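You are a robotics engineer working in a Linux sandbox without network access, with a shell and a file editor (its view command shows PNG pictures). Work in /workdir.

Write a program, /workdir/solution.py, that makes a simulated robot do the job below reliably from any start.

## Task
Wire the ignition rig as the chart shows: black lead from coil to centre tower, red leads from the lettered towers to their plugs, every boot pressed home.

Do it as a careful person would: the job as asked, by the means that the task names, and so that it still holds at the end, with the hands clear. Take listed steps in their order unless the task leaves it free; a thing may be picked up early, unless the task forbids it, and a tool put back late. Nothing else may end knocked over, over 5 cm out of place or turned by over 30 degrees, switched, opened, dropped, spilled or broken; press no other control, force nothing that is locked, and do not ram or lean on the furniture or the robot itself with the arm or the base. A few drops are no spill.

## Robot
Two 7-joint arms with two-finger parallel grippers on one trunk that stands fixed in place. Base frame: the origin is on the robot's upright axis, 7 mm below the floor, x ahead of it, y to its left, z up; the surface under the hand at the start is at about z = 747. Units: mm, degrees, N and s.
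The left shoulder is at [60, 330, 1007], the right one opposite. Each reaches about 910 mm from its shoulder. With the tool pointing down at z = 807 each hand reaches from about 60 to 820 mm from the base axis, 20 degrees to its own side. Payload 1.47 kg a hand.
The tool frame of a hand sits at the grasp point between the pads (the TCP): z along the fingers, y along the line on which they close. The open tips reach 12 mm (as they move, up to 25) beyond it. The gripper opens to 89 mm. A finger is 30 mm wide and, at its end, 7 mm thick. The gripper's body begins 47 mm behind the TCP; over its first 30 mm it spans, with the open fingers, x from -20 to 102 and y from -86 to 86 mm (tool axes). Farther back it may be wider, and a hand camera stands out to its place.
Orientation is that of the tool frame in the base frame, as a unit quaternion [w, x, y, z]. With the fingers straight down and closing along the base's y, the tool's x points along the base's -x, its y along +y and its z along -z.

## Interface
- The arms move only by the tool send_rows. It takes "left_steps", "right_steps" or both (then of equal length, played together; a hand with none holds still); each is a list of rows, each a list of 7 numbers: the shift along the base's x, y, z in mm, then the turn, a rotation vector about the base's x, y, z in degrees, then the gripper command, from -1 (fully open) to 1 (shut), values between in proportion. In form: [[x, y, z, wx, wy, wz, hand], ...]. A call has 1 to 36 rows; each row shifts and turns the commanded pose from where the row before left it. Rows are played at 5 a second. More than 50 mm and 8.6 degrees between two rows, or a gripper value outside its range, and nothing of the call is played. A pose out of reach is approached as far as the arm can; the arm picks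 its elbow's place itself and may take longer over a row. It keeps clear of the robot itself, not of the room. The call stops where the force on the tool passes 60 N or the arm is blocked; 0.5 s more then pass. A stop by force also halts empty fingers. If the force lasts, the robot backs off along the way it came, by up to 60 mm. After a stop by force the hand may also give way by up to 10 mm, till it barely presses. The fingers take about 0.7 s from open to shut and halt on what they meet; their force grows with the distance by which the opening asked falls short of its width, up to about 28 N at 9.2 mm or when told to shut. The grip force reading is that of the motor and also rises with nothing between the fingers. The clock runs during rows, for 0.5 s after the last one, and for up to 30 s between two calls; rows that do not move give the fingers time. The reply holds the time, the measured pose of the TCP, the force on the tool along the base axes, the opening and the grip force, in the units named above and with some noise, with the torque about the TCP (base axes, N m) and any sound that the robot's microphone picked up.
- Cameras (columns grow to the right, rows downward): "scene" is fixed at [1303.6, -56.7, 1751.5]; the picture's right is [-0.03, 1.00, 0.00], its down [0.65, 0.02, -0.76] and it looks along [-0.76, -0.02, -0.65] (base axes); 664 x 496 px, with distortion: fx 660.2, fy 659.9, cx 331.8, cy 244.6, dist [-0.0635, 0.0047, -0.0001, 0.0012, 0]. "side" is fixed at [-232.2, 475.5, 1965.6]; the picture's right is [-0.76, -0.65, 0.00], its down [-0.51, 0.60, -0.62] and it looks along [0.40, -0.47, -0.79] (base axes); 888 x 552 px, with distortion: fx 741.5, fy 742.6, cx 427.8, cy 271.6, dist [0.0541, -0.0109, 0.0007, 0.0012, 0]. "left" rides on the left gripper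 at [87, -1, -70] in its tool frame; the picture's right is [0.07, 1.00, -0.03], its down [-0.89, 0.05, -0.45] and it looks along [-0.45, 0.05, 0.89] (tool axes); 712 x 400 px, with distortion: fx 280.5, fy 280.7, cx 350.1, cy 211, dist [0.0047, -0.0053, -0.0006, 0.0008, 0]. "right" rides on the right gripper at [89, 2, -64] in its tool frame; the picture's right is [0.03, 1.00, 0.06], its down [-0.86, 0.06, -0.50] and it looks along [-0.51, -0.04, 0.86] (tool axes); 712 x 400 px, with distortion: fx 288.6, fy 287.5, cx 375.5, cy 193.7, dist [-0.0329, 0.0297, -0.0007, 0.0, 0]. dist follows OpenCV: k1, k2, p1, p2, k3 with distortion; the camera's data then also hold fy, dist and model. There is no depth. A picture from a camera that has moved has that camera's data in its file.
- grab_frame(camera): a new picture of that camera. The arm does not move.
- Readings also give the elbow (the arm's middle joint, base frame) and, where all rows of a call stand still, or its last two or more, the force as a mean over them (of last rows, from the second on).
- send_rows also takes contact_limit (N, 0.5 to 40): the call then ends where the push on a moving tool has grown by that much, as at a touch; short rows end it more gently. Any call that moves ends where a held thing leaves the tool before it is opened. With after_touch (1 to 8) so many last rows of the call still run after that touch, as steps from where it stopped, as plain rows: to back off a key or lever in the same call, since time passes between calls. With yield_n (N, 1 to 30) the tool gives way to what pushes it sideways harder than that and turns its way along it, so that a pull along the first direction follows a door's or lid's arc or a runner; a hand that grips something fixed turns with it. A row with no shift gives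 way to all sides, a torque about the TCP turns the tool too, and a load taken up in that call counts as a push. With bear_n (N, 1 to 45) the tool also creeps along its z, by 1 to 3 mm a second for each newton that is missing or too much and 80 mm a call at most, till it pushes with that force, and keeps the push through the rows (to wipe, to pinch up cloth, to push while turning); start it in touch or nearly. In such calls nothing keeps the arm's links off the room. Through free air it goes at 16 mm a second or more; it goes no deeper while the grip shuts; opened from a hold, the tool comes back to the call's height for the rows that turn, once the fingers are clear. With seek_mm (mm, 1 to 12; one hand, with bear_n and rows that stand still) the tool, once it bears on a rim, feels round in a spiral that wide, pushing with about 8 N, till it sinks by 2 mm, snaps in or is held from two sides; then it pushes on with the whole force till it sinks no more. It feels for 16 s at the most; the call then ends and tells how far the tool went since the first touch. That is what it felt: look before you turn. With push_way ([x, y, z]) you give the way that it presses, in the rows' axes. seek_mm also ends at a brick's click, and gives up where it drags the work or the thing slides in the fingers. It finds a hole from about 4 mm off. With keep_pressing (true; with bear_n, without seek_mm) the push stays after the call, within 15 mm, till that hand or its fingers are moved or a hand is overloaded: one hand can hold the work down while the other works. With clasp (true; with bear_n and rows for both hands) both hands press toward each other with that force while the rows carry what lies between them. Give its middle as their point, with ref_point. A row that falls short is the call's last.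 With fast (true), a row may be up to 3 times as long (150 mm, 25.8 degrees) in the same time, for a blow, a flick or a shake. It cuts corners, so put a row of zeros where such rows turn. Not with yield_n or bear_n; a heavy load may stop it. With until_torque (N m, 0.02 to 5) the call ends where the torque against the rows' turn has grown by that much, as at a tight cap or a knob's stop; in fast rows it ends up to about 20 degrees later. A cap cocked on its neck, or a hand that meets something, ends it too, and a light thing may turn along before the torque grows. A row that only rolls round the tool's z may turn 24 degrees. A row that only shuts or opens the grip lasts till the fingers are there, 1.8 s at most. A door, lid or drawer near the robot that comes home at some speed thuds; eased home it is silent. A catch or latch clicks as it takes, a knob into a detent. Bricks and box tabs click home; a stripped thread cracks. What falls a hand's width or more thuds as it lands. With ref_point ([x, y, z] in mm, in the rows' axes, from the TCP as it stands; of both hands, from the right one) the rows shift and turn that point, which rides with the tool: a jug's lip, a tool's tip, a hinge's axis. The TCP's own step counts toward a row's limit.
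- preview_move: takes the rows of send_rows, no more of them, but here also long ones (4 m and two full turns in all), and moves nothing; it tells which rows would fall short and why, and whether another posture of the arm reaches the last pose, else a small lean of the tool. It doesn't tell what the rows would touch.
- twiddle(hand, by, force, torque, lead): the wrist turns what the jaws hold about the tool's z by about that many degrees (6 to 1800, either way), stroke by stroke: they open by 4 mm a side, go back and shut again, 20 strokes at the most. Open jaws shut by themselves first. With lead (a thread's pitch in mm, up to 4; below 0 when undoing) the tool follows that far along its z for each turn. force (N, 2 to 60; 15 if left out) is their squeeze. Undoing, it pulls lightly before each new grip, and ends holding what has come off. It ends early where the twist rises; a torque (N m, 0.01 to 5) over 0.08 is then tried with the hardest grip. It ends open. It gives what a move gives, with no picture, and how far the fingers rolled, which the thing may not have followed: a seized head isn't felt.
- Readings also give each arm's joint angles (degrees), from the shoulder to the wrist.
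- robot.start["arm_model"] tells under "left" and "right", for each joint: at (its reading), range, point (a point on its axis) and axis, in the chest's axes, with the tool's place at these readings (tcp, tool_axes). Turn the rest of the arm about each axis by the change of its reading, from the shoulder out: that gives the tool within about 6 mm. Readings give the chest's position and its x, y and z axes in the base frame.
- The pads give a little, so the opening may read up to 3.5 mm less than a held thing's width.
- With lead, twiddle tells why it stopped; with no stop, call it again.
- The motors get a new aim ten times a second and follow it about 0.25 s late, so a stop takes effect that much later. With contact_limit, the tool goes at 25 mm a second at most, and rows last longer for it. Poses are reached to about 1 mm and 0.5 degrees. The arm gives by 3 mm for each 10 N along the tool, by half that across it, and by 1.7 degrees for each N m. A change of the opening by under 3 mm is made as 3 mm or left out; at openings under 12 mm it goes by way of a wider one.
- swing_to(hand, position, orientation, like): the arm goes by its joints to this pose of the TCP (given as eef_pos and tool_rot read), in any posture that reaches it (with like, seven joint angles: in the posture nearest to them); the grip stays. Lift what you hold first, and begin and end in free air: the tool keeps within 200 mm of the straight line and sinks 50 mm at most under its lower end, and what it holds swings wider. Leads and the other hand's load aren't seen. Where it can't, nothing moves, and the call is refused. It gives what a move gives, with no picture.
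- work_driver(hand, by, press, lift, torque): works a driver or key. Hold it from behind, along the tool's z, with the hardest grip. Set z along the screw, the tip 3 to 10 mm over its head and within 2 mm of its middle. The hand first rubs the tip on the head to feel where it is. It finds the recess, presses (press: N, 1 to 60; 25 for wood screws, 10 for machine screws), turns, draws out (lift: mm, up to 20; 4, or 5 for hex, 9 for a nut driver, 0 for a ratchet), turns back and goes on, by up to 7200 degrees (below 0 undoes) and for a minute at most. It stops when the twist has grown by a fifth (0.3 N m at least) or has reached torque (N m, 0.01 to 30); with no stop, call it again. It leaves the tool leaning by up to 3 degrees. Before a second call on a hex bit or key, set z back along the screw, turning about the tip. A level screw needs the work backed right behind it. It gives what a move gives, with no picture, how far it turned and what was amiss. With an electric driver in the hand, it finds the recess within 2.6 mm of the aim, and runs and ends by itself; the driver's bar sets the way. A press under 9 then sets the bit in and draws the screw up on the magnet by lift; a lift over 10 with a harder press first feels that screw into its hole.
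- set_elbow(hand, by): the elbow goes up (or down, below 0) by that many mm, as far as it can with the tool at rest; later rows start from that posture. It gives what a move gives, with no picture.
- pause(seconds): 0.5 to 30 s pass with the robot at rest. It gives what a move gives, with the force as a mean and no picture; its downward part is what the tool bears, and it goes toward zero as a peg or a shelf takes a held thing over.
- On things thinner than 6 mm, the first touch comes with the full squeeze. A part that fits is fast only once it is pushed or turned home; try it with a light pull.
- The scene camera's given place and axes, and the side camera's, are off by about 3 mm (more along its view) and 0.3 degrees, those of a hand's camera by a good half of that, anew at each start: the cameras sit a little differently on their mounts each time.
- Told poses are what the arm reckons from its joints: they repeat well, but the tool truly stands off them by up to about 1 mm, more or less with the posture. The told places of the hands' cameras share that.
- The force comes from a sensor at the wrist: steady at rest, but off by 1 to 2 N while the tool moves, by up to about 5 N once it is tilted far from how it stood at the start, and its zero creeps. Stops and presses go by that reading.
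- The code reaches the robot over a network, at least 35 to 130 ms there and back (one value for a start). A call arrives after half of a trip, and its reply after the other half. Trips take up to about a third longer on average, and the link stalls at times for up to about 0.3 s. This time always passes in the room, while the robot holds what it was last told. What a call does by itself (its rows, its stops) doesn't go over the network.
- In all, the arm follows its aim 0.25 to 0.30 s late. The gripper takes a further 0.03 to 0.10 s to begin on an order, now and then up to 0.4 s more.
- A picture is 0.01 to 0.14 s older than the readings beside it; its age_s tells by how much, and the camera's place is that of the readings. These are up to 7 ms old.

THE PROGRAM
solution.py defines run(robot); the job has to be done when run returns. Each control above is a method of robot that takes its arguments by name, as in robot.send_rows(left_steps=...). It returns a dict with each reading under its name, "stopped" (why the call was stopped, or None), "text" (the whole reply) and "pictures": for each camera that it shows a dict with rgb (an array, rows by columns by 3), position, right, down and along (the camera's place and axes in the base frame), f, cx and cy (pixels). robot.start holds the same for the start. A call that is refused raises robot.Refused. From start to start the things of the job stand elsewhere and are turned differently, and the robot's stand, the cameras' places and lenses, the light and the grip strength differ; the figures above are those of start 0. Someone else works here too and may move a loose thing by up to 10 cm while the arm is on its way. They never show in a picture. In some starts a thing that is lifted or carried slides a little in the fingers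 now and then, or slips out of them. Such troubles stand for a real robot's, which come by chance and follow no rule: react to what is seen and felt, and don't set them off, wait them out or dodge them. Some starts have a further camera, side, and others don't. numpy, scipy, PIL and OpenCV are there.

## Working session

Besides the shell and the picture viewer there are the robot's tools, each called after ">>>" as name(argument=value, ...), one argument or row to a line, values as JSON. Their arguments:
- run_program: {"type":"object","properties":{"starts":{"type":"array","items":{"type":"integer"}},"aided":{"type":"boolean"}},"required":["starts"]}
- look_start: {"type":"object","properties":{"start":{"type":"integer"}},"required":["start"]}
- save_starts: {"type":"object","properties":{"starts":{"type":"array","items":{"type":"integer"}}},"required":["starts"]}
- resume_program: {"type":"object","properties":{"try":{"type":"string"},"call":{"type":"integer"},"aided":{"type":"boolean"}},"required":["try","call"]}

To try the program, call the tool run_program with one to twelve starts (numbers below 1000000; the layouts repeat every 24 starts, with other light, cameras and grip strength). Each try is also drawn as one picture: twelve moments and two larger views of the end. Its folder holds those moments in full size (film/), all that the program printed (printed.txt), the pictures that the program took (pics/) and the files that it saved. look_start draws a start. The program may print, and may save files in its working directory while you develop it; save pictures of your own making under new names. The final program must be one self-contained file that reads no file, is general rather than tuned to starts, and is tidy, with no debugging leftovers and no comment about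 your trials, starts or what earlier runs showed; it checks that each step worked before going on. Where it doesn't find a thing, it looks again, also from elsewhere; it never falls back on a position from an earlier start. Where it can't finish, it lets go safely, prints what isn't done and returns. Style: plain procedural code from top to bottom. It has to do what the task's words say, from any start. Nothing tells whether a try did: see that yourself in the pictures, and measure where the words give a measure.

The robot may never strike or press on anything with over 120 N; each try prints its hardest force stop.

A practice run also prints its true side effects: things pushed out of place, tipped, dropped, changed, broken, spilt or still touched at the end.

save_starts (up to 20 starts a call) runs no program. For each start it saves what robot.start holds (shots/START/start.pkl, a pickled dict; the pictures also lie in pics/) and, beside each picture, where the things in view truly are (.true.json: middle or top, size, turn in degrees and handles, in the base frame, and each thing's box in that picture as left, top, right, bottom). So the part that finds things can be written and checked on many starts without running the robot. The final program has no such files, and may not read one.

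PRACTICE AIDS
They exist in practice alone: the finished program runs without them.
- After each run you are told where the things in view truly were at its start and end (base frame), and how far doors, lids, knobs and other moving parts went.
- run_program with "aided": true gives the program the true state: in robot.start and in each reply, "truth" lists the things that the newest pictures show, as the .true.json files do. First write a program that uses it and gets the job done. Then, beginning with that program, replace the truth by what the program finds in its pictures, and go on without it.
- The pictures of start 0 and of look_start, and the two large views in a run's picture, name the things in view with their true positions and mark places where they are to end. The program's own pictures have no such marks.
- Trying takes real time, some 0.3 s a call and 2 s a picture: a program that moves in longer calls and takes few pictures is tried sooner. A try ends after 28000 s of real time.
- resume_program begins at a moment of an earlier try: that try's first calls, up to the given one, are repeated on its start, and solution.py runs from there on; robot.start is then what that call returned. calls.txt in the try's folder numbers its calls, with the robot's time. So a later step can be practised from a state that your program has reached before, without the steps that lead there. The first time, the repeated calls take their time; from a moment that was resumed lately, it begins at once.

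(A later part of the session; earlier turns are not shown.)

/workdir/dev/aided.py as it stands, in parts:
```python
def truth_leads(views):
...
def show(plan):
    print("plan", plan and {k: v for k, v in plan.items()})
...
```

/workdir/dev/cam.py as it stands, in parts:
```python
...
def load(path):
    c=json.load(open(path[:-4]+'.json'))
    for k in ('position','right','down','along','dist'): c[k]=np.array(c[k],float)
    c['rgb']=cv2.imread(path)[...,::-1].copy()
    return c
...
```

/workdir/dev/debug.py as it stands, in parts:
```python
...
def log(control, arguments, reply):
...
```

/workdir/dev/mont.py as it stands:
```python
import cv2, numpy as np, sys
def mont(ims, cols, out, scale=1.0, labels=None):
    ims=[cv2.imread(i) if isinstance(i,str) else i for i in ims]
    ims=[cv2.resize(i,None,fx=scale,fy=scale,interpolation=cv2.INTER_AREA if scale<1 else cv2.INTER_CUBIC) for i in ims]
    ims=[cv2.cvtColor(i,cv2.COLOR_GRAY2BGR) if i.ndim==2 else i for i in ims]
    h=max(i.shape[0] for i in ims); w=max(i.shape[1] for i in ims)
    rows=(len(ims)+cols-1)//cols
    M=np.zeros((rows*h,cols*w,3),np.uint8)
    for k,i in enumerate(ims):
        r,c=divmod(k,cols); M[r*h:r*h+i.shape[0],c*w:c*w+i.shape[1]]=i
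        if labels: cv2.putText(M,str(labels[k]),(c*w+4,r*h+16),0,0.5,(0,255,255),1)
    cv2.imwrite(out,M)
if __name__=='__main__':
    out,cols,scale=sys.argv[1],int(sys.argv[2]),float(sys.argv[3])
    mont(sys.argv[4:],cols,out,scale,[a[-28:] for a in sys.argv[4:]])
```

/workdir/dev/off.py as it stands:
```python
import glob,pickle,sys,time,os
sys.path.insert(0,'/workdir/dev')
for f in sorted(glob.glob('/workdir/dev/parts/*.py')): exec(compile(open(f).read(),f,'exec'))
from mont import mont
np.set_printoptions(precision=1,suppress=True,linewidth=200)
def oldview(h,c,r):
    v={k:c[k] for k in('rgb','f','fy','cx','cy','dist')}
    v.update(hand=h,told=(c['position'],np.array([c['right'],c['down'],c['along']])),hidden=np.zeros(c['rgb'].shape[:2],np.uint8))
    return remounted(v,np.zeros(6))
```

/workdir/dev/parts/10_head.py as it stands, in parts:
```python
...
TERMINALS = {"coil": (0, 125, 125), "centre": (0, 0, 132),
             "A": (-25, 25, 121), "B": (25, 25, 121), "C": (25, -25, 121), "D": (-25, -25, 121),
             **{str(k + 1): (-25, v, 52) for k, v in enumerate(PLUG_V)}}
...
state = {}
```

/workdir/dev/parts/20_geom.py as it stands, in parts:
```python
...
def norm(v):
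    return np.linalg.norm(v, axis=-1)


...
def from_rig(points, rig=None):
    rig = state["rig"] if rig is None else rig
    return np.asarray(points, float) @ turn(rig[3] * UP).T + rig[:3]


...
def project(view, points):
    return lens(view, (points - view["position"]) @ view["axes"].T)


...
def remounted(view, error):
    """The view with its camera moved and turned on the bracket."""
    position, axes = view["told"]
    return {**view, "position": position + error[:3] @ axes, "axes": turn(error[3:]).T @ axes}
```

>>> run_program(
  starts=[2,4,15,6],
  aided=true,
)

```text
start 2: the program ran to its end; ended at 178 s after 133 calls; force stops 0; side effects: ig black lead a is still touched; ig black lead b does not stay where it was left; ig black lead a does not stay where it was left; picture: runs/008_start2/film.png
truly, at the start (base frame, mm): black ignition lead middle [521.0, 42.0, 739.0]; black lead boot middle [508.0, 186.0, 743.0], turned 0.0 degrees; black lead boot middle [508.0, -98.0, 743.0], turned -23.0 degrees; red ignition lead middle [334.0, -38.0, 739.0]; red lead boot middle [349.0, 217.0, 743.0], turned -5.0 degrees; red lead boot middle [298.0, -290.0, 743.0], turned -13.0 degrees; red ignition lead middle [369.0, -49.0, 739.0]; red lead boot middle [379.0, 205.0, 743.0], turned 1.0 degrees; red lead boot middle [332.0, -301.0, 743.0], turned -6.0 degrees; red ignition lead middle [398.0, -118.0, 739.0]; red lead boot middle [409.0, 138.0, 743.0], turned -3.0 degrees; red lead boot middle [382.0, -373.0, 743.0], turned -3.0 degrees; red ignition lead middle [427.0, -133.0, 739.0]; red lead boot middle [486.0, 112.0, 743.0], turned -26.0 degrees; red lead boot middle [437.0, -383.0, 743.0], turned 20.0 degrees; wiring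 chart middle [871.0, -241.0, 873.0], turned -98.0 degrees
truly, at the end (base frame, mm): black ignition lead middle [644.0, 124.0, 998.0]; black lead boot middle [591.0, 224.0, 1023.0], turned -68.0 degrees; black lead boot middle [697.0, 55.0, 886.0], turned -10.0 degrees; red ignition lead middle [334.0, -38.0, 739.0]; red lead boot middle [349.0, 217.0, 743.0], turned -5.0 degrees; red lead boot middle [298.0, -290.0, 743.0], turned -13.0 degrees; red ignition lead middle [369.0, -49.0, 739.0]; red lead boot middle [379.0, 205.0, 743.0], turned 1.0 degrees; red lead boot middle [332.0, -301.0, 743.0], turned -6.0 degrees; red ignition lead middle [398.0, -118.0, 739.0]; red lead boot middle [409.0, 138.0, 743.0], turned -3.0 degrees; red lead boot middle [382.0, -373.0, 743.0], turned -3.0 degrees; red ignition lead middle [427.0, -133.0, 739.0]; red lead boot middle [486.0, 112.0, 743.0], turned -26.0 degrees; red lead boot middle [437.0, -383.0, 743.0], turned 20.0 degrees; wiring chart middle [871.0, -241.0, 873.0], turned -98.0 degrees

start 4: the program ran to its end; ended at 237 s after 170 calls; force stops 1, the hardest at 77 N; side effects: none; picture: runs/008_start4/film.png
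truly, at the start (base frame, mm): black ignition lead middle [605.0, 152.0, 755.0]; black lead boot middle [597.0, 297.0, 759.0], turned -11.0 degrees; black lead boot middle [606.0, 6.0, 759.0], turned -13.0 degrees; red ignition lead middle [359.0, -111.0, 753.0]; red lead boot middle [422.0, 138.0, 759.0], turned -19.0 degrees; red lead boot middle [328.0, -366.0, 759.0], turned 3.0 degrees; red ignition lead middle [460.0, 49.0, 754.0]; red lead boot middle [419.0, 300.0, 759.0], turned 10.0 degrees; red lead boot middle [431.0, -201.0, 759.0], turned -21.0 degrees; red ignition lead middle [477.0, -94.0, 756.0]; red lead boot middle [538.0, 156.0, 760.0], turned -27.0 degrees; red lead boot middle [428.0, -347.0, 759.0], turned -10.0 degrees; red ignition lead middle [514.0, 29.0, 754.0]; red lead boot middle [482.0, 284.0, 759.0], turned 5.0 degrees; red lead boot middle [538.0, -228.0, 759.0], turned 5.0 degrees
truly, at the end (base frame, mm): black ignition lead middle [747.0, 122.0, 932.0]; black lead boot middle [782.0, 205.0, 836.0], turned -149.0 degrees; black lead boot middle [703.0, 26.0, 900.0], turned -24.0 degrees; red ignition lead middle [359.0, -111.0, 753.0]; red lead boot middle [422.0, 138.0, 759.0], turned -19.0 degrees; red lead boot middle [328.0, -366.0, 759.0], turned 3.0 degrees; red ignition lead middle [460.0, 49.0, 754.0]; red lead boot middle [419.0, 300.0, 759.0], turned 10.0 degrees; red lead boot middle [431.0, -201.0, 759.0], turned -21.0 degrees; red ignition lead middle [477.0, -94.0, 756.0]; red lead boot middle [538.0, 156.0, 760.0], turned -27.0 degrees; red lead boot middle [428.0, -347.0, 759.0], turned -10.0 degrees; red ignition lead middle [514.0, 29.0, 754.0]; red lead boot middle [482.0, 284.0, 759.0], turned 5.0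 degrees; red lead boot middle [538.0, -228.0, 759.0], turned 5.0 degrees

start 15: the program ran to its end; ended at 157 s after 108 calls; force stops 0; side effects: ig black lead b is still touched; picture: runs/008_start15/film.png
truly, at the start (base frame, mm): black ignition lead middle [432.0, 83.0, 749.0]; black lead boot middle [406.0, 231.0, 751.0], turned 13.0 degrees; black lead boot middle [448.0, -67.0, 751.0], turned 170.0 degrees; red ignition lead middle [262.0, -56.0, 745.0]; red lead boot middle [268.0, 201.0, 750.0], turned -1.0 degrees; red lead boot middle [232.0, -308.0, 750.0], turned -29.0 degrees; red ignition lead middle [298.0, 50.0, 745.0]; red lead boot middle [305.0, 307.0, 750.0], turned -2.0 degrees; red lead boot middle [288.0, -207.0, 750.0], turned -1.0 degrees; red ignition lead middle [334.0, -15.0, 745.0]; red lead boot middle [328.0, 242.0, 750.0], turned 1.0 degrees; red lead boot middle [336.0, -272.0, 750.0], turned 1.0 degrees; red ignition lead middle [424.0, 127.0, 745.0]; red lead boot middle [465.0, 381.0, 750.0], turned -10.0 degrees; red lead boot middle [382.0, -127.0, 750.0], turned -9.0 degrees; wiring chart middle [761.0, -187.0, 883.0], turned -96.0 degrees
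truly, at the end (base frame, mm): black ignition lead middle [441.0, 91.0, 855.0]; black lead boot middle [518.0, 184.0, 773.0], turned -74.0 degrees; black lead boot middle [338.0, -8.0, 875.0], turned -154.0 degrees; red ignition lead middle [262.0, -56.0, 745.0]; red lead boot middle [268.0, 201.0, 750.0], turned -1.0 degrees; red lead boot middle [232.0, -308.0, 750.0], turned -29.0 degrees; red ignition lead middle [298.0, 50.0, 745.0]; red lead boot middle [305.0, 307.0, 750.0], turned -2.0 degrees; red lead boot middle [288.0, -207.0, 750.0], turned -1.0 degrees; red ignition lead middle [334.0, -15.0, 745.0]; red lead boot middle [328.0, 242.0, 750.0], turned 1.0 degrees; red lead boot middle [336.0, -272.0, 750.0], turned 1.0 degrees; red ignition lead middle [423.0, 127.0, 745.0]; red lead boot middle [465.0, 381.0, 750.0], turned -10.0 degrees; red lead boot middle [382.0, -127.0, 750.0], turned -8.0 degrees

start 6: the program ran to its end; ended at 161 s after 114 calls; force stops 0; side effects: ig black lead b is still touched; picture: runs/008_start6/film.png
truly, at the start (base frame, mm): black ignition lead middle [457.0, 3.0, 743.0]; black lead boot middle [494.0, 148.0, 741.0], turned 166.0 degrees; black lead boot middle [437.0, -146.0, 741.0], turned -8.0 degrees; red ignition lead middle [347.0, 7.0, 737.0]; red lead boot middle [321.0, 261.0, 741.0], turned 2.0 degrees; red lead boot middle [379.0, -246.0, 741.0], turned 2.0 degrees; red ignition lead middle [449.0, 25.0, 737.0]; red lead boot middle [387.0, 272.0, 741.0], turned 12.0 degrees; red lead boot middle [530.0, -217.0, 741.0], turned 24.0 degrees; red ignition lead middle [418.0, -168.0, 737.0]; red lead boot middle [373.0, 84.0, 741.0], turned 10.0 degrees; red lead boot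 middle [458.0, -420.0, 741.0], turned 10.0 degrees; red ignition lead middle [442.0, -71.0, 737.0]; red lead boot middle [379.0, 176.0, 741.0], turned 14.0 degrees; red lead boot middle [493.0, -321.0, 741.0], turned 8.0 degrees
truly, at the end (base frame, mm): black ignition lead middle [396.0, 19.0, 923.0]; black lead boot middle [373.0, 147.0, 862.0], turned 163.0 degrees; black lead boot middle [421.0, -105.0, 893.0], turned 94.0 degrees; red ignition lead middle [347.0, 7.0, 737.0]; red lead boot middle [321.0, 261.0, 741.0], turned 2.0 degrees; red lead boot middle [379.0, -246.0, 741.0], turned 2.0 degrees; red ignition lead middle [448.0, 24.0, 737.0]; red lead boot middle [388.0, 272.0, 741.0], turned 10.0 degrees; red lead boot middle [530.0, -217.0, 741.0], turned 24.0 degrees; red ignition lead middle [418.0, -168.0, 737.0]; red lead boot middle [373.0, 84.0, 741.0], turned 10.0 degrees; red lead boot middle [458.0, -420.0, 741.0], turned 10.0 degrees; red ignition lead middle [442.0, -71.0, 737.0]; red lead boot middle [379.0, 176.0, 741.0], turned 14.0 degrees; red lead boot middle [493.0, -321.0, 741.0], turned 9.0 degrees; wiring chart middle [817.0, -235.0, 872.0], turned -81.0 degrees
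```

```bash
cd /workdir; for s in 2 4 15 6; do echo "== $s"; grep -v '^ *$' runs/008_start$s/printed.txt | grep -v '\^\^' | sed 's/array//g; s/np.float64//g' | cut -c1-250; done
```

```text
== 2
rig [620.6  18.2 733.5  -3.9] 0.5859903 103 {'left': ([ 2.3,  2.4,  0.2, -0. ,  0. ,  0.1]), 'right': ([-0.4,  1.5,  1.7,  0. , -0.2,  0. ])}
plan {'cost': (1.9921328529677271), 'hand': 'left', 'lean': 45, 'side': ([ 0.,  0., -1.]), 'joints': ([ 34.2,  39. ,  -0.1, 101.9, -36. ,  73.7, 148.3]), 'terminal': 'coil', 'end side': ([ 0.4, -0.9,  0. ]), 'end joints': ([  8.1,  18.9,  -0. , 118.2
dangling [-126.7 -110.6  138.7] [-0.1 -0.6 -0.7]
plan {'cost': (0.7953508038332223), 'hand': 'right', 'lean': 45, 'side': ([ 0.4,  0.6, -0.6]), 'joints': ([ 32.5,   2.4,   0.3, 127.2,  -8.9,  41.7, 152.9]), 'terminal': 'centre', 'end side': ([0.7, 0.8, 0. ]), 'end joints': ([ 33.9,  23.6,   0.2, 11
depth coil 9.195226485063927 [2.8 5.8 5.8]
  push [2.8 5.8 5.8] [3.  3.8 1.1] [-0.2 -0.9  0.7] [ 1.   1.1 -2.6] 
  push [4.1 6.3 5.5] [1.9 3.4 4.2] [0.  0.3 0.2] [ 0.2  0.9 -3.2] 
  push [4.3 6.8 4.9] [0.4 3.6 7.4] [-0.1 -0.2 -0.2] [-0.4  1.  -3.6] 
  push [4.7 7.5 4. ] [-0.8  4.2 11. ] [-0.3 -0.4 -0.3] [-1.   0.6 -3.9] 
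  push [6.  8.1 0.1] [3.4 2.9 8.2] [0.  0.2 0.4] [-0.4  0.1 -3. ] 
  push [6.2 8.1 0. ] [-0.3  3.7 13.5] [-0.  -0.1 -0.2] [-1.5  0.7 -4.2] 
  push [ 6.3  8.2 -0.1] [-2.1  3.7 17.7] [-0.3 -0.2 -0.4] [-3.   0.6 -4.5] 
  push [ 6.1  8.1 -0.1] [-4.5  3.1 22.3] [-0.1 -0.1  0.1] [-4.   0.7 -5.1] 
  push [ 6.1  8.2 -0.2] [-3.2  2.4 25.4] [-0.2 -0.3 -0. ] [-5.1  0.7 -4.9] 
  push [ 6.1  8.2 -0.3] [-3.4  2.9 29.4] [-0.5 -0.3 -0. ] [-6.   0.6 -4.9] 
  push [ 6.2  8.2 -0.2] [-4.9  2.1 33.7] [-0.1 -0.2 -0.2] [-7.3  0.8 -5.3] 
  push [ 6.1  8.3 -0.4] [-4.5  1.7 37.1] [-0.3 -0.5 -0.2] [-8.   0.5 -5.2] 
  push [ 5.9  8.6 -0.5] [-4.5  2.1 40.8] [-0.3 -0.2 -0.1] [-9.3  0.5 -5.4] 
  push [ 5.7  8.8 -0.6] [-4.4  1.4 44.2] [-0.1 -0.1  0.1] [-10.3   0.3  -5.4] 
  relaxed [ 5.7  9.3 -0.9] [ 1.1  3.3 -0.2] [ 0.1  0.5 -0.1]
  heard 
   !! 133 t=178.1 swing_to left [ -5.2  -2.8  -0.  117.8  49.6  60.9  84.2] {} -> [576.4, 244.6, 1031.7] F[1.2, -0.6, 0.6] w27.3 q[ -3  -2  -1 119  50  58  81] stopped (right hand): the held thing left the tool; the commanded pose is now the measured
Traceback (most recent call last):
  File "solution.py", line 718, in run
    plain_run(robot)
  File "solution.py", line 621, in run
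    aided_job()
  File "solution.py", line 671, in aided_job
    park("left")
  File "solution.py", line 295, in park
    travel(hand, position, axes, joints, free_height())
  File "solution.py", line 281, in travel
    swing(hand, place[0], tool[0], stop)
  File "solution.py", line 266, in swing
    raise RuntimeError(f"the {hand} arm was stopped: {stopped}")
RuntimeError: the left arm was stopped: stopped (right hand): the held thing left the tool; the commanded pose is now the measured one
END clock 178.1 cpu 8 wired ['coil']
== 4
rig [698.6  22.5 748.9  -6.8] 0.6447399 86 {'left': ([ 1.1,  3.5, -0.7,  0.3,  0. , -0. ]), 'right': ([-0.7,  1.6,  0.5,  0.2,  0.1,  0. ])}
plan {'cost': (1.9051697011673623), 'hand': 'left', 'lean': 45, 'side': ([ 0.,  0., -1.]), 'joints': ([ 19.6,  36. ,  -0.2, 105.6, -52.6,  61.2, 135.6]), 'terminal': 'coil', 'end side': ([ 0.4, -0.9,  0. ]), 'end joints': ([ 5. , 31.9, -0.1, 96.5, 60
dangling [-60.1 -55.1 103. ] [ 0.1 -0.4 -0.9]
plan {'cost': (0.6964755132101096), 'hand': 'right', 'lean': 45, 'side': ([ 0.5,  0.8, -0.3]), 'joints': ([ 28.7,  21.3,  -0.2, 116.7,   3.7,  11.1, 135.7]), 'terminal': 'centre', 'end side': ([0.7, 0.7, 0. ]), 'end joints': ([ 30. ,  32.4,   0.2,  9
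depth coil 6.554453369956832 [2.8 8.5 8.4]
  push [2.8 8.5 8.4] [-0.1  0.5  0.2] [-0.2 -0.3  0.9] [-0.2 -0.5 -0.3] 
  push [3.1 9.3 6.2] [0.5 1.5 1.3] [0.2 0.  0.3] [-0.3 -0.3 -0.4] 
  push [3.2 9.5 6.1] [-0.5  2.2  5.8] [-0.1 -0.2 -0.1] [-0.7 -0.3 -0.4] 
  push [3.4 9.5 6. ] [-2.9  2.2  9.7] [-0.3 -0.3 -0.4] [-1.8  0.  -0.9] 
  push [3.5 9.6 6.2] [-2.5  1.6 12.8] [-0.4  0.  -0.1] [-2.5 -0.4 -0.8] 
  push [3.6 9.4 6.2] [-2.7  1.3 16. ] [-0.3 -0.3  0.2] [-3.1 -0.3 -0.9] 
  push [3.8 9.3 6.3] [-1.8  1.1 19.1] [-0.1 -0.3  0. ] [-4.1 -0.5 -1. ] 
  push [4.4 9.3 5.9] [-1.4  0.6 22.4] [ 0.  -0.3 -0.3] [-4.9 -1.  -0.7] 
  push [4.9 9.5 5.8] [-3.1  1.  26.1] [-0.1 -0.2 -0.1] [-5.3 -0.6 -1. ] 
  push [4.6 9.1 5.8] [-3.2  1.2 29.4] [-0.  -0.3  0.3] [-5.9 -0.9 -0.9] 
  push [5.1 9.4 5.6] [-1.9  1.1 32. ] [-0.5 -0.2  0. ] [-6.7 -1.3 -0.8] 
   !! 123 t=173.5 send_rows left [-0.4  0.2 -3.   0.5  0.2 -0. ] {} -> [706.0, 180.8, 875.7] F[-4.7, 4.2, 1.5] w19.7 q[ 0 33  3 95 57 45 76] stopped in row 3 (left hand): the force on the tool passed its limit at 77 N (the readings are from after the
  push [ -0.8  14.6 -12.5] [-4.4  3.5  1.8] [ 0.8  1.3 -0.3] [ 0.7  0.5 -0.9] 
  push [ -1.3  14.9 -11.6] [-3.3  2.3  6. ] [-0.1 -0.3  0.2] [-0.3  1.  -1. ] 
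  push [ -1.1  14.8 -11.7] [-3.2  1.8  9. ] [ 0.  0. -0.] [-0.8  0.9 -0.9] 
  relaxed [ 1.  18.2  3.4] [-0.3 -0.6  0. ] [-1.1 -0.9 -0.3]
  heard 
depth centre -9.1455466300431 [-0.1  0.3 24.1]
  push [-0.1  0.3 24.1] [0.4 0.4 0.9] [ 0.4 -0.3  0.3] [0.5 1.1 0.9] 
  push [ 0.   0.7 24.4] [-1.1  0.   4.6] [ 0.1  0.2 -0.5] [1.1 0.6 0.8] 
  push [ 0.3  0.8 24.3] [-2.9 -1.   7.6] [-0.  -0.2  0.2] [1.3 0.3 0.7] 
  push [ 0.4  0.9 24.2] [-1.7 -0.4  9.9] [ 0.1 -0.5  0.2] [ 1.8 -0.4  0.7] 
  push [ 0.8  1.1 24.2] [-2.4 -0.7 12.9] [ 0.2 -0.  -0.4] [ 2.1 -0.5  0.7] 
  push [ 1.1  1.5 24.1] [-1.2 -0.4 14.8] [ 0.4 -0.5  0. ] [ 2.9 -1.4  0.9] 
  push [ 1.8  2.5 24. ] [ 0.9  1.5 17.1] [ 0.1 -0.3  0.1] [ 3.6 -1.8  1. ] 
  push [ 2.2  3.  23.2] [ 1.   1.9 19.6] [ 0.2 -0.5  0.1] [ 4.1 -2.   1.3] 
  push [2.4 2.7 9.5] [6.7 4.2 8.5] [-0.7  0.7 -0.1] [ 2.8 -2.4  0.1] 
  push [2.2 2.4 9.1] [-0.3  0.1 12.6] [-0.1  0.2 -0.2] [ 2.2 -0.9  0.7] 
  push [2.1 2.3 9. ] [-2.3 -0.5 15.7] [ 0.  -0.1  0.2] [ 2.5 -1.1  0.7] 
  push [2.3 2.1 9. ] [-4.3 -1.6 19.2] [ 0.4 -0.2  0.1] [ 2.8 -1.   0.8] 
  push [2.  2.2 8.8] [-2.9 -0.6 21.3] [ 0.2 -0.4 -0. ] [ 3.6 -2.2  0.3] 
  push [1.9 2.2 8.6] [-3.4 -2.  24.3] [ 0.3 -0.7 -0.2] [ 3.8 -2.8  0.1] 
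  relaxed [2.  2.3 8.9] [ 0.2  0.3 -2.8] [-0.2  0.2 -0.5]
  heard 
Traceback (most recent call last):
  File "solution.py", line 718, in run
    plain_run(robot)
  File "solution.py", line 621, in run
    aided_job()
  File "solution.py", line 674, in aided_job
    leads = survey("right")
  File "solution.py", line 648, in survey
    views += look(hand, from_rig(eye), from_rig(target), state["rig"][3])
  File "solution.py", line 353, in look
    travel(hand, positions[index[best]], axes[index[best]], joints[best], free_height())
  File "solution.py", line 281, in travel
    swing(hand, place[0], tool[0], stop)
  File "solution.py", line 263, in swing
    stopped = call("swing_to", hand=hand, position=position.tolist(), like=joints.tolist(),
  File "solution.py", line 229, in call
    reply = getattr(state["robot"], control)(**arguments)
Refused: it found no way there; nothing moved
END clock 236.6 cpu 8 wired ['coil', 'centre']
== 15
rig [545.8  98.6 739.3  -0.8] 0.60752994 95 {'left': ([ 0.8,  2.7,  1.6, -0. ,  0. ,  0.1]), 'right': ([ 1. ,  2.8,  2.4,  0. , -0. ,  0.1])}
plan {'cost': (2.001207096222695), 'hand': 'left', 'lean': 45, 'side': ([-0.1, -0.1, -1. ]), 'joints': ([ 30.4,  26.7,  -0. , 119.8, -24.8,  72.1, 149.1]), 'terminal': 'coil', 'end side': ([ 0.5, -0.9,  0. ]), 'end joints': ([ -1.4,   3.6,  -0.1, 136
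dangling [-180.3 -100.9  109.5] [ 0.1 -0.5 -0.8]
plan {'cost': (0.7089933803523049), 'hand': 'right', 'lean': 45, 'side': ([ 0.8,  0.6, -0.3]), 'joints': ([ 75.1,  16.8,   0.8, 125.5, 120.1, -43.7,  72.3]), 'terminal': 'centre', 'end side': ([0.6, 0.8, 0. ]), 'end joints': ([ 46.4,  21.8,   0.2, 11
   !! 108 t=156.9 swing_to left [-16.8  -6.3   0.6 141.6  60.9  52.1  60.3] {} -> [493.7, 323.1, 916.8] F[0.7, -0.1, -0.2] w0.0 q[-15  -6  -1 140  60  53  60] stopped (left hand): the held thing left the tool; the commanded pose is now the measured o
Traceback (most recent call last):
  File "solution.py", line 718, in run
    plain_run(robot)
  File "solution.py", line 621, in run
    aided_job()
  File "solution.py", line 670, in aided_job
    seat_boot(first)
  File "solution.py", line 559, in seat_boot
    travel(hand, entry, axes, inverse(hand, entry, axes, plan["end joints"][None])[0][0], entry[2] - state["rig"][2])
  File "solution.py", line 282, in travel
    swing(hand, position, axes, joints)
  File "solution.py", line 266, in swing
    raise RuntimeError(f"the {hand} arm was stopped: {stopped}")
RuntimeError: the left arm was stopped: stopped (left hand): the held thing left the tool; the commanded pose is now the measured one
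END clock 156.9 cpu 8 wired []
== 6
rig [588.6  32.6 731.7   5.9] 0.64714205 110 {'left': ([ 1.5,  2.8,  0.5, -0. , -0. ,  0.2]), 'right': ([ 1.1, -0.6,  2.3,  0.1,  0. , -0.2])}
plan {'cost': (7.828217505386867), 'hand': 'left', 'lean': 45, 'side': ([ 0.1, -0. , -1. ]), 'joints': ([ 44.7,  32.4,  -4.1, 115.3, -47.4,  61. , 154.4]), 'terminal': 'coil', 'end side': ([ 0.6, -0.8,  0. ]), 'end joints': ([ 11.6,   8.3,  -0. , 133
dangling [-143.  -117.   135.3] [ 0.1 -0.6 -0.8]
plan {'cost': (0.7470012269407375), 'hand': 'right', 'lean': 45, 'side': ([ 0.9,  0.5, -0.2]), 'joints': ([ 59.7,  11.2,   0.4, 134.3, 106.6, -40.2,  75.6]), 'terminal': 'centre', 'end side': ([0.5, 0.9, 0. ]), 'end joints': ([ 33.4,  20.8,   0.2, 11
   !! 114 t=160.5 swing_to left [ -0.9  -6.8   0.8 144.5  73.6  36.8  65.7] {} -> [486.9, 196.8, 930.1] F[0.6, 2.5, -1.7] w0.0 q[  5 -10   2 142  52  40  82] stopped (left hand): the held thing left the tool; the commanded pose is now the measured on
Traceback (most recent call last):
  File "solution.py", line 718, in run
    plain_run(robot)
  File "solution.py", line 621, in run
    aided_job()
  File "solution.py", line 670, in aided_job
    seat_boot(first)
  File "solution.py", line 559, in seat_boot
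    travel(hand, entry, axes, inverse(hand, entry, axes, plan["end joints"][None])[0][0], entry[2] - state["rig"][2])
  File "solution.py", line 282, in travel
    swing(hand, position, axes, joints)
  File "solution.py", line 266, in swing
    raise RuntimeError(f"the {hand} arm was stopped: {stopped}")
RuntimeError: the left arm was stopped: stopped (left hand): the held thing left the tool; the commanded pose is now the measured one
END clock 160.5 cpu 8 wired []
```

```bash
cd /workdir/dev; cat >> off.py <<'E'
def load_run(d):
    d='/workdir/runs/'+d; L=pickle.load(open(d+'/log.pkl','rb')); state.update(L['state'])
    files=sorted([f for f in glob.glob(d+'/pics/*.png') if not os.path.basename(f).startswith('000_')],key=lambda f:int(os.path.basename(f).split('_')[0]))[2:]
    assert len(files)==len(L['views']),(len(files),len(L['views']))
    for v,f in zip(L['views'],files):
        v['rgb']=cv2.imread(f)[...,::-1].copy(); v['hidden']=cv2.imdecode(v['hidden'],0); v['file']=f
    return L
def bgr(v): return v['rgb'][...,::-1].copy()
def note(*a): pass
E
cat > t5.py <<'E'
from off import *
L=load_run(sys.argv[1]); ims=[]
for v in L['views'][3:11]:
    v=remounted(v,state['mount'][v['hand']]); im=bgr(v); im[v['hidden']>0]//=2; im[v['hidden']>0]+=np.uint8([60,0,0])
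    im=cv2.resize(im,None,fx=1.4,fy=1.4,interpolation=cv2.INTER_CUBIC)
    for p in list(TERMINALS.values()):
        q=(project(v,from_rig(p))+.5)*1.4-.5; cv2.circle(im,tuple(np.round(q*16).astype(int)),20,(0,255,0),-1,cv2.LINE_AA,4)
    ims.append(im)
mont(ims,2,'../v/a.png')
E
python3 t5.py 008_start4
```

```text
(no output)
```

View /workdir/v/a.png

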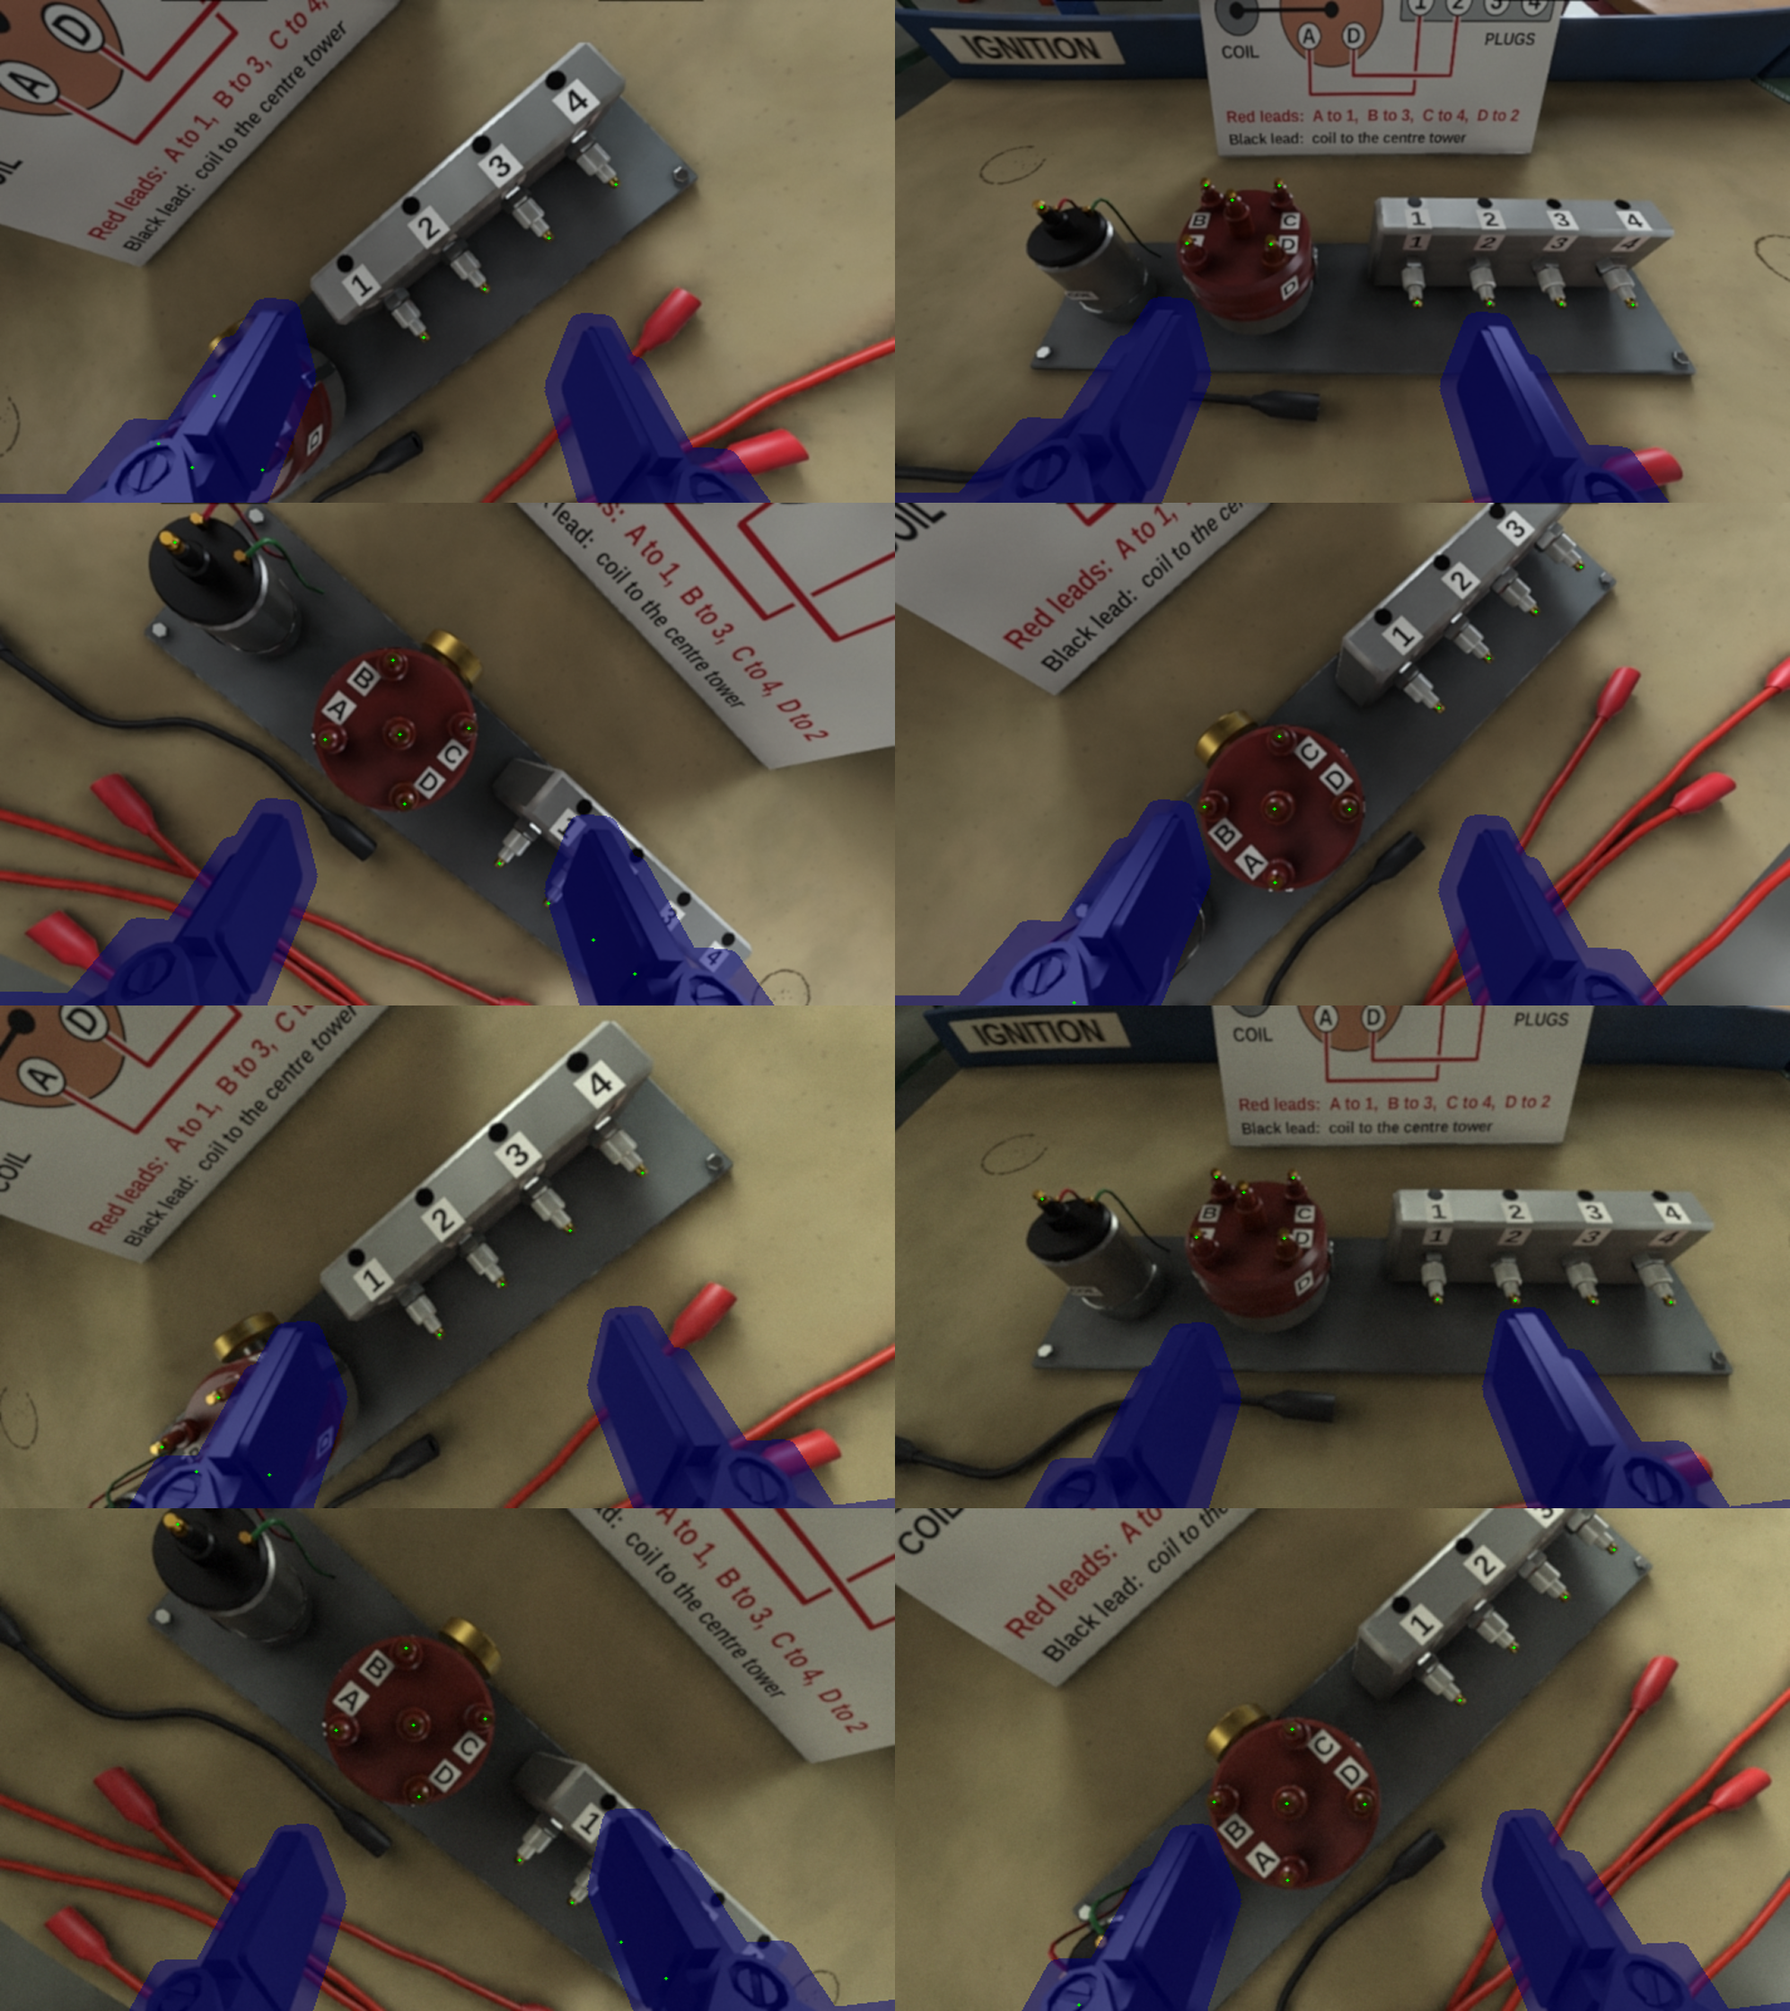

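```bash
cd /workdir/dev; cat > t6.py <<'E'
from off import *
exec(open('aided.py').read().split('def close_boot')[0])
for d in sys.argv[1:]:
    L=load_run(d); print(d)
    for v in L['views']:
        if not ('take' in v['where'] or 'seat' in v['where']): continue
        p,R=v['tool']; ls=truth_leads([v])
        bs=[t for t in v['truth'] if 'boot' in t['name']]
        if not bs: continue
        b=min(bs,key=lambda t:norm(t['centre']-p))
        l=min(ls,key=lambda l:norm(l[1][0]-p)) if ls else None
        a=l[1][1]@R if l else np.zeros(3)
        print(v['call'],v['hand'],v['where'][-10:],v['width'],b['size'],'centre',(b['centre']-p)@R,'tilt',b['tilt'],'lean',np.degrees(np.arctan2(a[0],a[2])).round())
E
python3 t6.py 008_start2 008_start4; grep -n '' ../runs/008_start2/moves.txt | sed -n '58,110p' | cut -d: -f2- | cut -c1-170
```

```text
008_start2
72 left d_job/take 89.9 [17.0, 17.0, 45.0] centre [-34.  -45.6  99.9] tilt 89 lean 44.0
74 left d_job/take 88.7 [17.0, 17.0, 45.0] centre [-83.1  14.4  44.3] tilt 90 lean 45.0
76 left d_job/take 88.7 [17.0, 17.0, 45.0] centre [-34.4   0.4  45.2] tilt 89 lean 45.0
81 left d_job/take 16.5 [17.0, 17.0, 45.0] centre [-10.4  -0.1  19.9] tilt 90 lean 45.0
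83 left d_job/take 16.5 [17.0, 17.0, 45.0] centre [-9.6 -0.  20.1] tilt 90 lean 45.0
96 right d_job/take 88.7 [17.0, 17.0, 45.0] centre [-31.2 -40.2  96.8] tilt 40 lean 45.0
98 right d_job/take 88.7 [17.0, 17.0, 45.0] centre [-31.   40.6  95.9] tilt 40 lean 45.0
100 right d_job/take 88.7 [17.0, 17.0, 45.0] centre [-35.1  -1.3  44.2] tilt 40 lean 45.0
105 right d_job/take 16.8 [17.0, 17.0, 45.0] centre [-10.2   0.6  21.4] tilt 40 lean 43.0
107 right d_job/take 16.8 [17.0, 17.0, 45.0] centre [-10.3   0.6  21.2] tilt 40 lean 44.0
109 left /seat_boot 19.7 [17.0, 17.0, 45.0] centre [-10.2   0.9  22.2] tilt 48 lean 100.0
111 left /seat_boot 19.1 [17.0, 17.0, 45.0] centre [-10.2   0.3  23.2] tilt 48 lean 93.0
128 left /seat_boot 19.1 [17.0, 17.0, 45.0] centre [-10.5   0.8  22.9] tilt 46 lean 90.0
132 left /seat_boot 28.7 [17.0, 17.0, 45.0] centre [-10.1  -3.3  16.6] tilt 46 lean 135.0
008_start4
71 left d_job/take 88.8 [19.0, 19.0, 50.0] centre [-34.2 -40.1  94.2] tilt 90 lean 45.0
73 left d_job/take 88.8 [19.0, 19.0, 50.0] centre [-33.5  39.7  94.6] tilt 90 lean 45.0
75 left d_job/take 88.8 [19.0, 19.0, 50.0] centre [-37.2   0.7  42.7] tilt 90 lean 45.0
80 left d_job/take 18.1 [19.0, 19.0, 50.0] centre [-11.7  -0.1  17.7] tilt 90 lean 45.0
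82 left d_job/take 18.1 [19.0, 19.0, 50.0] centre [-11.5  -0.1  17.4] tilt 90 lean 45.0
96 right d_job/take 88.8 [19.0, 19.0, 50.0] centre [-32.7 -40.9  95.3] tilt 28 lean 44.0
98 right d_job/take 88.8 [19.0, 19.0, 50.0] centre [-33.6  38.5  94.5] tilt 28 lean 45.0
100 right d_job/take 88.8 [19.0, 19.0, 50.0] centre [-37.1  -1.1  43.5] tilt 28 lean 45.0
105 right d_job/take 18.9 [19.0, 19.0, 50.0] centre [-12.6   0.   17.9] tilt 28 lean 45.0
107 right d_job/take 18.9 [19.0, 19.0, 50.0] centre [-11.6   0.6  18.1] tilt 28 lean 44.0
109 left /seat_boot 18.4 [19.0, 19.0, 50.0] centre [-12.7  -0.3  20. ] tilt 24 lean 70.0
111 left /seat_boot 18.4 [19.0, 19.0, 50.0] centre [-12.4  -0.3  20. ] tilt 24 lean 70.0
128 left /seat_boot 19.7 [19.0, 19.0, 50.0] centre [-16.6  -0.7  13.9] tilt 15 lean 63.0
132 left /seat_boot 26.7 [19.0, 19.0, 50.0] centre [  75.6 -102.9  169.9] tilt 15 lean 59.0
139 right /seat_boot 18.4 [19.0, 19.0, 50.0] centre [-13.3   0.4  20.7] tilt 24 lean 68.0
141 right /seat_boot 18.4 [19.0, 19.0, 50.0] centre [-12.7   0.4  21. ] tilt 24 lean 67.0
158 right /seat_boot 18.1 [19.0, 19.0, 50.0] centre [-14.1  -0.3  19.7] tilt 15 lean 60.0
162 right /seat_boot 25.1 [19.0, 19.0, 50.0] centre [-48.4   0.9 136. ] tilt 14 lean 57.0
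78 t=107.4 send_rows left [  0.2   0.9 -10.2  -0.   -0.1  -0.1] {} -> [508.1, 179.3, 789.1] F[-1.9, -0.7, -0.8] w32.8 q[ 40  36  -7 102 -31  74 144]  
79 t=109.4 send_rows left [  0.2  -0.1 -24.8  -0.   -0.1  -0.1] {} -> [508.4, 179.3, 764.3] F[-1.6, -0.3, -0.7] w32.8 q[ 40  39  -7 102 -32  71 146]  
80 t=110.4 send_rows left [0. 0. 0. 0. 0. 0.] {} -> [508.3, 179.3, 764.4] F[-1.6, -0.4, -0.7] w16.5 q[ 40  39  -7 102 -32  71 146]  
82 t=111.9 send_rows left [ 0.  0. 40.  0.  0.  0.] {} -> [508.2, 179.6, 804.0] F[-1.5, -0.4, -1.3] w16.5 q[ 41  34  -7 103 -32  75 143]  
84 t=113.7 swing_to left [ 35.2  26.3  -0.  101.2 -34.4  84.9 141.3] {} -> [508.3, 179.6, 883.4] F[-1.9, -0.3, -1.5] w16.5 q[ 35  26   0 101 -34  84 141]  
85 t=115.6 swing_to left [ 15.7  -9.8  -0.  127.1  17.   60.7  93.7] {} -> [460.1, 163.4, 979.1] F[0.4, -0.4, -0.2] w16.5 q[ 16  -9  -1 127  16  60  94]  
86 t=118.0 swing_to right [-102.9  -80.    26.5  150.    69.6  123.5  -66.6] {} -> [351.2, -351.5, 1073.0] F[-0.5, 0.0, 0.0] w88.7 q[-104  -80   26  149   70  125  -67]  
87 t=121.9 swing_to right [  35.8  -54.7   -2.9  150.   155.7  -26.5 -108.8] {} -> [359.8, -219.0, 1082.1] F[-0.5, 0.0, 0.1] w88.7 q[  39  -55   -2  151  149  -27 -100]  
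88 t=124.0 swing_to right [ 74.6  -3.8   0.7 136.2 116.5 -60.  -37.1] {} -> [355.3, -92.8, 1007.5] F[-0.6, -0.4, 0.0] w88.7 q[ 70  -3   4 136 116 -60 -37]  
90 t=126.2 swing_to right [  51.1  -30.8  -13.3  145.5  153.9   -7.7 -109.6] {} -> [407.8, -105.9, 1015.1] F[-0.2, 0.0, 0.0] w88.7 q[ 50 -31 -10 146 145  -7 -98]  
91 t=129.8 swing_to right [ 26.5 -21.5   0.7 137.6   2.4  40.1  31.1] {} -> [460.6, -120.2, 1023.5] F[-0.2, 0.0, 0.1] w88.7 q[ 25 -21   1 137   3  40  30]  
93 t=132.3 swing_to right [ 29.7 -15.2  -0.  132.1  -2.4  46.7  90.4] {} -> [459.3, -108.3, 1002.4] F[-0.1, -0.1, 0.1] w88.7 q[ 28 -15   1 132  -1  46  90]  
94 t=134.4 swing_to right [ 32.6  -8.3   0.  126.3  -7.4  53.1 150.5] {} -> [422.9, -81.4, 974.4] F[-0.1, -0.1, 0.3] w88.7 q[ 31 -12   5 131  -6  52 154]  
95 t=135.2 send_rows right [0. 0. 0. 0. 0. 0.] {} -> [423.0, -81.4, 974.5] F[-0.1, -0.1, 0.4] w88.7 q[ 31 -12   5 131  -6  52 154]  
97 t=136.8 send_rows right [ 71.8 -32.5  13.8   0.    0.    0. ] {} -> [495.9, -114.0, 987.7] F[-0.2, 0.0, 0.3] w88.7 q[ 27  -4   0 121  -6  53 145]  
99 t=138.3 send_rows right [-28.2  13.1 -57.5  -0.2   0.1   0.1] {} -> [466.6, -100.5, 929.6] F[-0.1, -0.2, 0.2] w88.7 q[ 28  -4   2 130  -7  44 150]  
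101 t=139.6 send_rows right [0. 0. 0. 0. 0. 0.] {} -> [467.1, -100.5, 930.3] F[-0.2, -0.1, 0.2] w32.8 q[ 28  -4   2 130  -7  44 150]  
102 t=140.4 send_rows right [ 4.7  6.  -6.5  0.  -0.  -0.1] {} -> [472.5, -94.5, 923.2] F[-0.1, -0.1, 0.4] w32.8 q[ 28  -2   3 129  -8  43 151]  
103 t=142.4 send_rows right [  9.7  16.2 -15.5   0.2  -0.2  -0.1] {} -> [481.4, -78.5, 908.4] F[-0.3, -0.2, 0.2] w32.8 q[ 29   2   3 127  -9  41 153]  
104 t=143.4 send_rows right [0. 0. 0. 0. 0. 0.] {} -> [481.4, -78.5, 908.4] F[-0.2, -0.2, 0.3] w16.8 q[ 29   2   3 127  -9  41 153]  
106 t=145.1 send_rows right [-16.6 -25.8  25.7   0.    0.    0. ] {} -> [465.4, -104.6, 933.1] F[-0.3, 0.4, 0.2] w16.8 q[ 28  -5   2 131  -7  44 150]  
108 t=146.9 swing_to left [ -2.8   8.1  -0.  126.5  64.7  45.9  65.6] {} -> [574.0, 226.6, 904.5] F[-6.5, -17.8, -0.1] w19.7 q[ -1   8   0 126  64  46  65]  
110 t=149.4 send_rows left [ 45.7 -64.6  -4.7   0.1  -0.4   2.4] {} -> [622.8, 174.8, 901.2] F[-2.6, -4.1, -0.1] w19.1 q[  3  15   3 118  67  38  71]  
112 t=152.9 send_rows left [ -3.1 -12.8 -28.4  -0.1   0.2  -1.4] {'contact_limit': 8} -> [622.9, 167.6, 878.6] F[0.4, -0.3, 1.0] w19.1 q[  3  18   4 118  71  36  66] stop
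113 t=154.1 send_rows left [ 0.6  0.8 -3.   0.2  0.9 -0.7] {} -> [624.2, 168.0, 878.3] F[-0.7, -0.7, 4.1] w19.1 q[  3  18   4 117  68  37  68]  
114 t=155.3 send_rows left [ 0.4  0.7 -3.  -0.  -0.3 -0.2] {} -> [624.4, 168.5, 877.7] F[-2.2, -0.5, 7.3] w19.1 q[  2  19   4 117  69  38  67]  
115 t=156.5 send_rows left [ 0.1  0.7 -3.   0.1  0.2  0.2] {} -> [624.9, 169.2, 876.8] F[-3.4, 0.1, 10.9] w19.1 q[  2  19   4 117  69  38  66]  
116 t=157.7 send_rows left [-0.2  0.8 -3.   0.3  0.4  0.3] {} -> [626.2, 169.7, 872.9] F[0.8, -1.2, 8.1] w19.1 q[  3  19   4 117  69  37  67]  
117 t=158.9 send_rows left [ 0.7  0.6 -3.  -0.  -0.2 -0.4] {} -> [626.4, 169.7, 872.8] F[-2.9, -0.4, 13.4] w19.1 q[  2  19   4 117  69  37  66]  
118 t=160.1 send_rows left [-0.1  0.7 -3.   0.   0.1  0.2] {} -> [626.5, 169.8, 872.7] F[-4.7, -0.4, 17.6] w19.1 q[  2  20   4 116  69  38  66]  
119 t=161.3 send_rows left [-0.4  0.7 -3.   0.3  0.2  0.4] {} -> [626.3, 169.7, 872.7] F[-7.1, -1.0, 22.2] w19.1 q[  2  19   4 117  69  37  66]  
120 t=162.5 send_rows left [-0.9  0.6 -3.   0.1  0.1 -0.1] {} -> [626.3, 169.8, 872.6] F[-5.8, -1.7, 25.3] w19.1 q[  2  19   4 117  70  37  66]  
121 t=163.7 send_rows left [-0.6  0.5 -3.   0.2  0.3  0. ] {} -> [626.3, 169.8, 872.5] F[-6.0, -1.2, 29.3] w19.1 q[  2  20   4 117  70  37  66]  
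122 t=164.9 send_rows left [-0.7  0.6 -3.   0.5  0.3  0. ] {} -> [626.4, 169.8, 872.6] F[-7.5, -2.0, 33.6] w19.1 q[  2  20   4 117  69  37  66]  
123 t=166.0 send_rows left [-1.   0.4 -3.   0.1  0.2  0.2] {} -> [626.3, 169.9, 872.4] F[-7.1, -2.4, 37.0] w19.1 q[  2  20   4 117  70  37  65]  
124 t=167.2 send_rows left [-0.9  0.3 -3.   0.3  0.5  0.2] {} -> [626.1, 170.2, 872.3] F[-7.1, -2.0, 40.7] w19.1 q[  2  20   4 116  70  37  66]  
125 t=168.4 send_rows left [-0.9  0.4 -3.   0.3  0.2  0.1] {} -> [625.9, 170.4, 872.2] F[-7.0, -2.7, 44.1] w19.1 q[  2  19   4 117  70  37  66]  
126 t=169.6 send_rows left [-0.9  0.3 -3.   0.1  0.1 -0.1] {} -> [626.0, 170.7, 871.8] F[-6.9, -2.5, 47.8] w19.1 q[  2  20   4 116  69  37  66]  
127 t=172.2 send_rows left [ 7.9 -5.1 37.2 -2.4 -2.  -0.8] {} -> [626.0, 170.9, 871.9] F[-1.5, -0.8, -0.3] w19.1 q[  2  19   4 117  69  37  67]  
129 t=173.3 send_rows left [0. 0. 0. 0. 0. 0.] {} -> [625.5, 168.3, 873.3] F[-0.5, -3.2, 0.8] w26.7 q[  3  19   4 116  68  38  68]  
130 t=174.7 send_rows left [-11.9  24.3   7.1   0.    0.    0. ] {} -> [611.5, 188.4, 879.8] F[-3.3, -6.3, 0.4] w27.3 q[  1  16   3 119  67  40  67]  
131 t=176.7 send_rows left [-35.   71.4  49.5   0.    0.    0. ] {} -> [571.8, 239.6, 924.9] F[-9.2, -28.8, -2.4] w28.7 q[ -3   6   0 125  59  49  68]  
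133 t=178.1 swing_to left [ -5.2  -2.8  -0.  117.8  49.6  60.9  84.2] {} -> [576.4, 244.6, 1031.7] F[1.2, -0.6, 0.6] w27.3 q[ -3  -2  -1 119  50  58  81] stopped (right h
```

```bash
cd /workdir/dev; cat > show.py <<'E'
from off import *
# show.py run cols scale call call ...
L=load_run(sys.argv[1]); calls=list(map(int,sys.argv[4:]))
vs=[v for v in L['views'] if v['call'] in calls]
mont([bgr(v) for v in vs],int(sys.argv[2]),'../v/a.png',float(sys.argv[3]),[v['call'] for v in vs])
E
python3 show.py 008_start4 2 1 71 75 82 111 96 100 107 141
```

```text
(no output)
```

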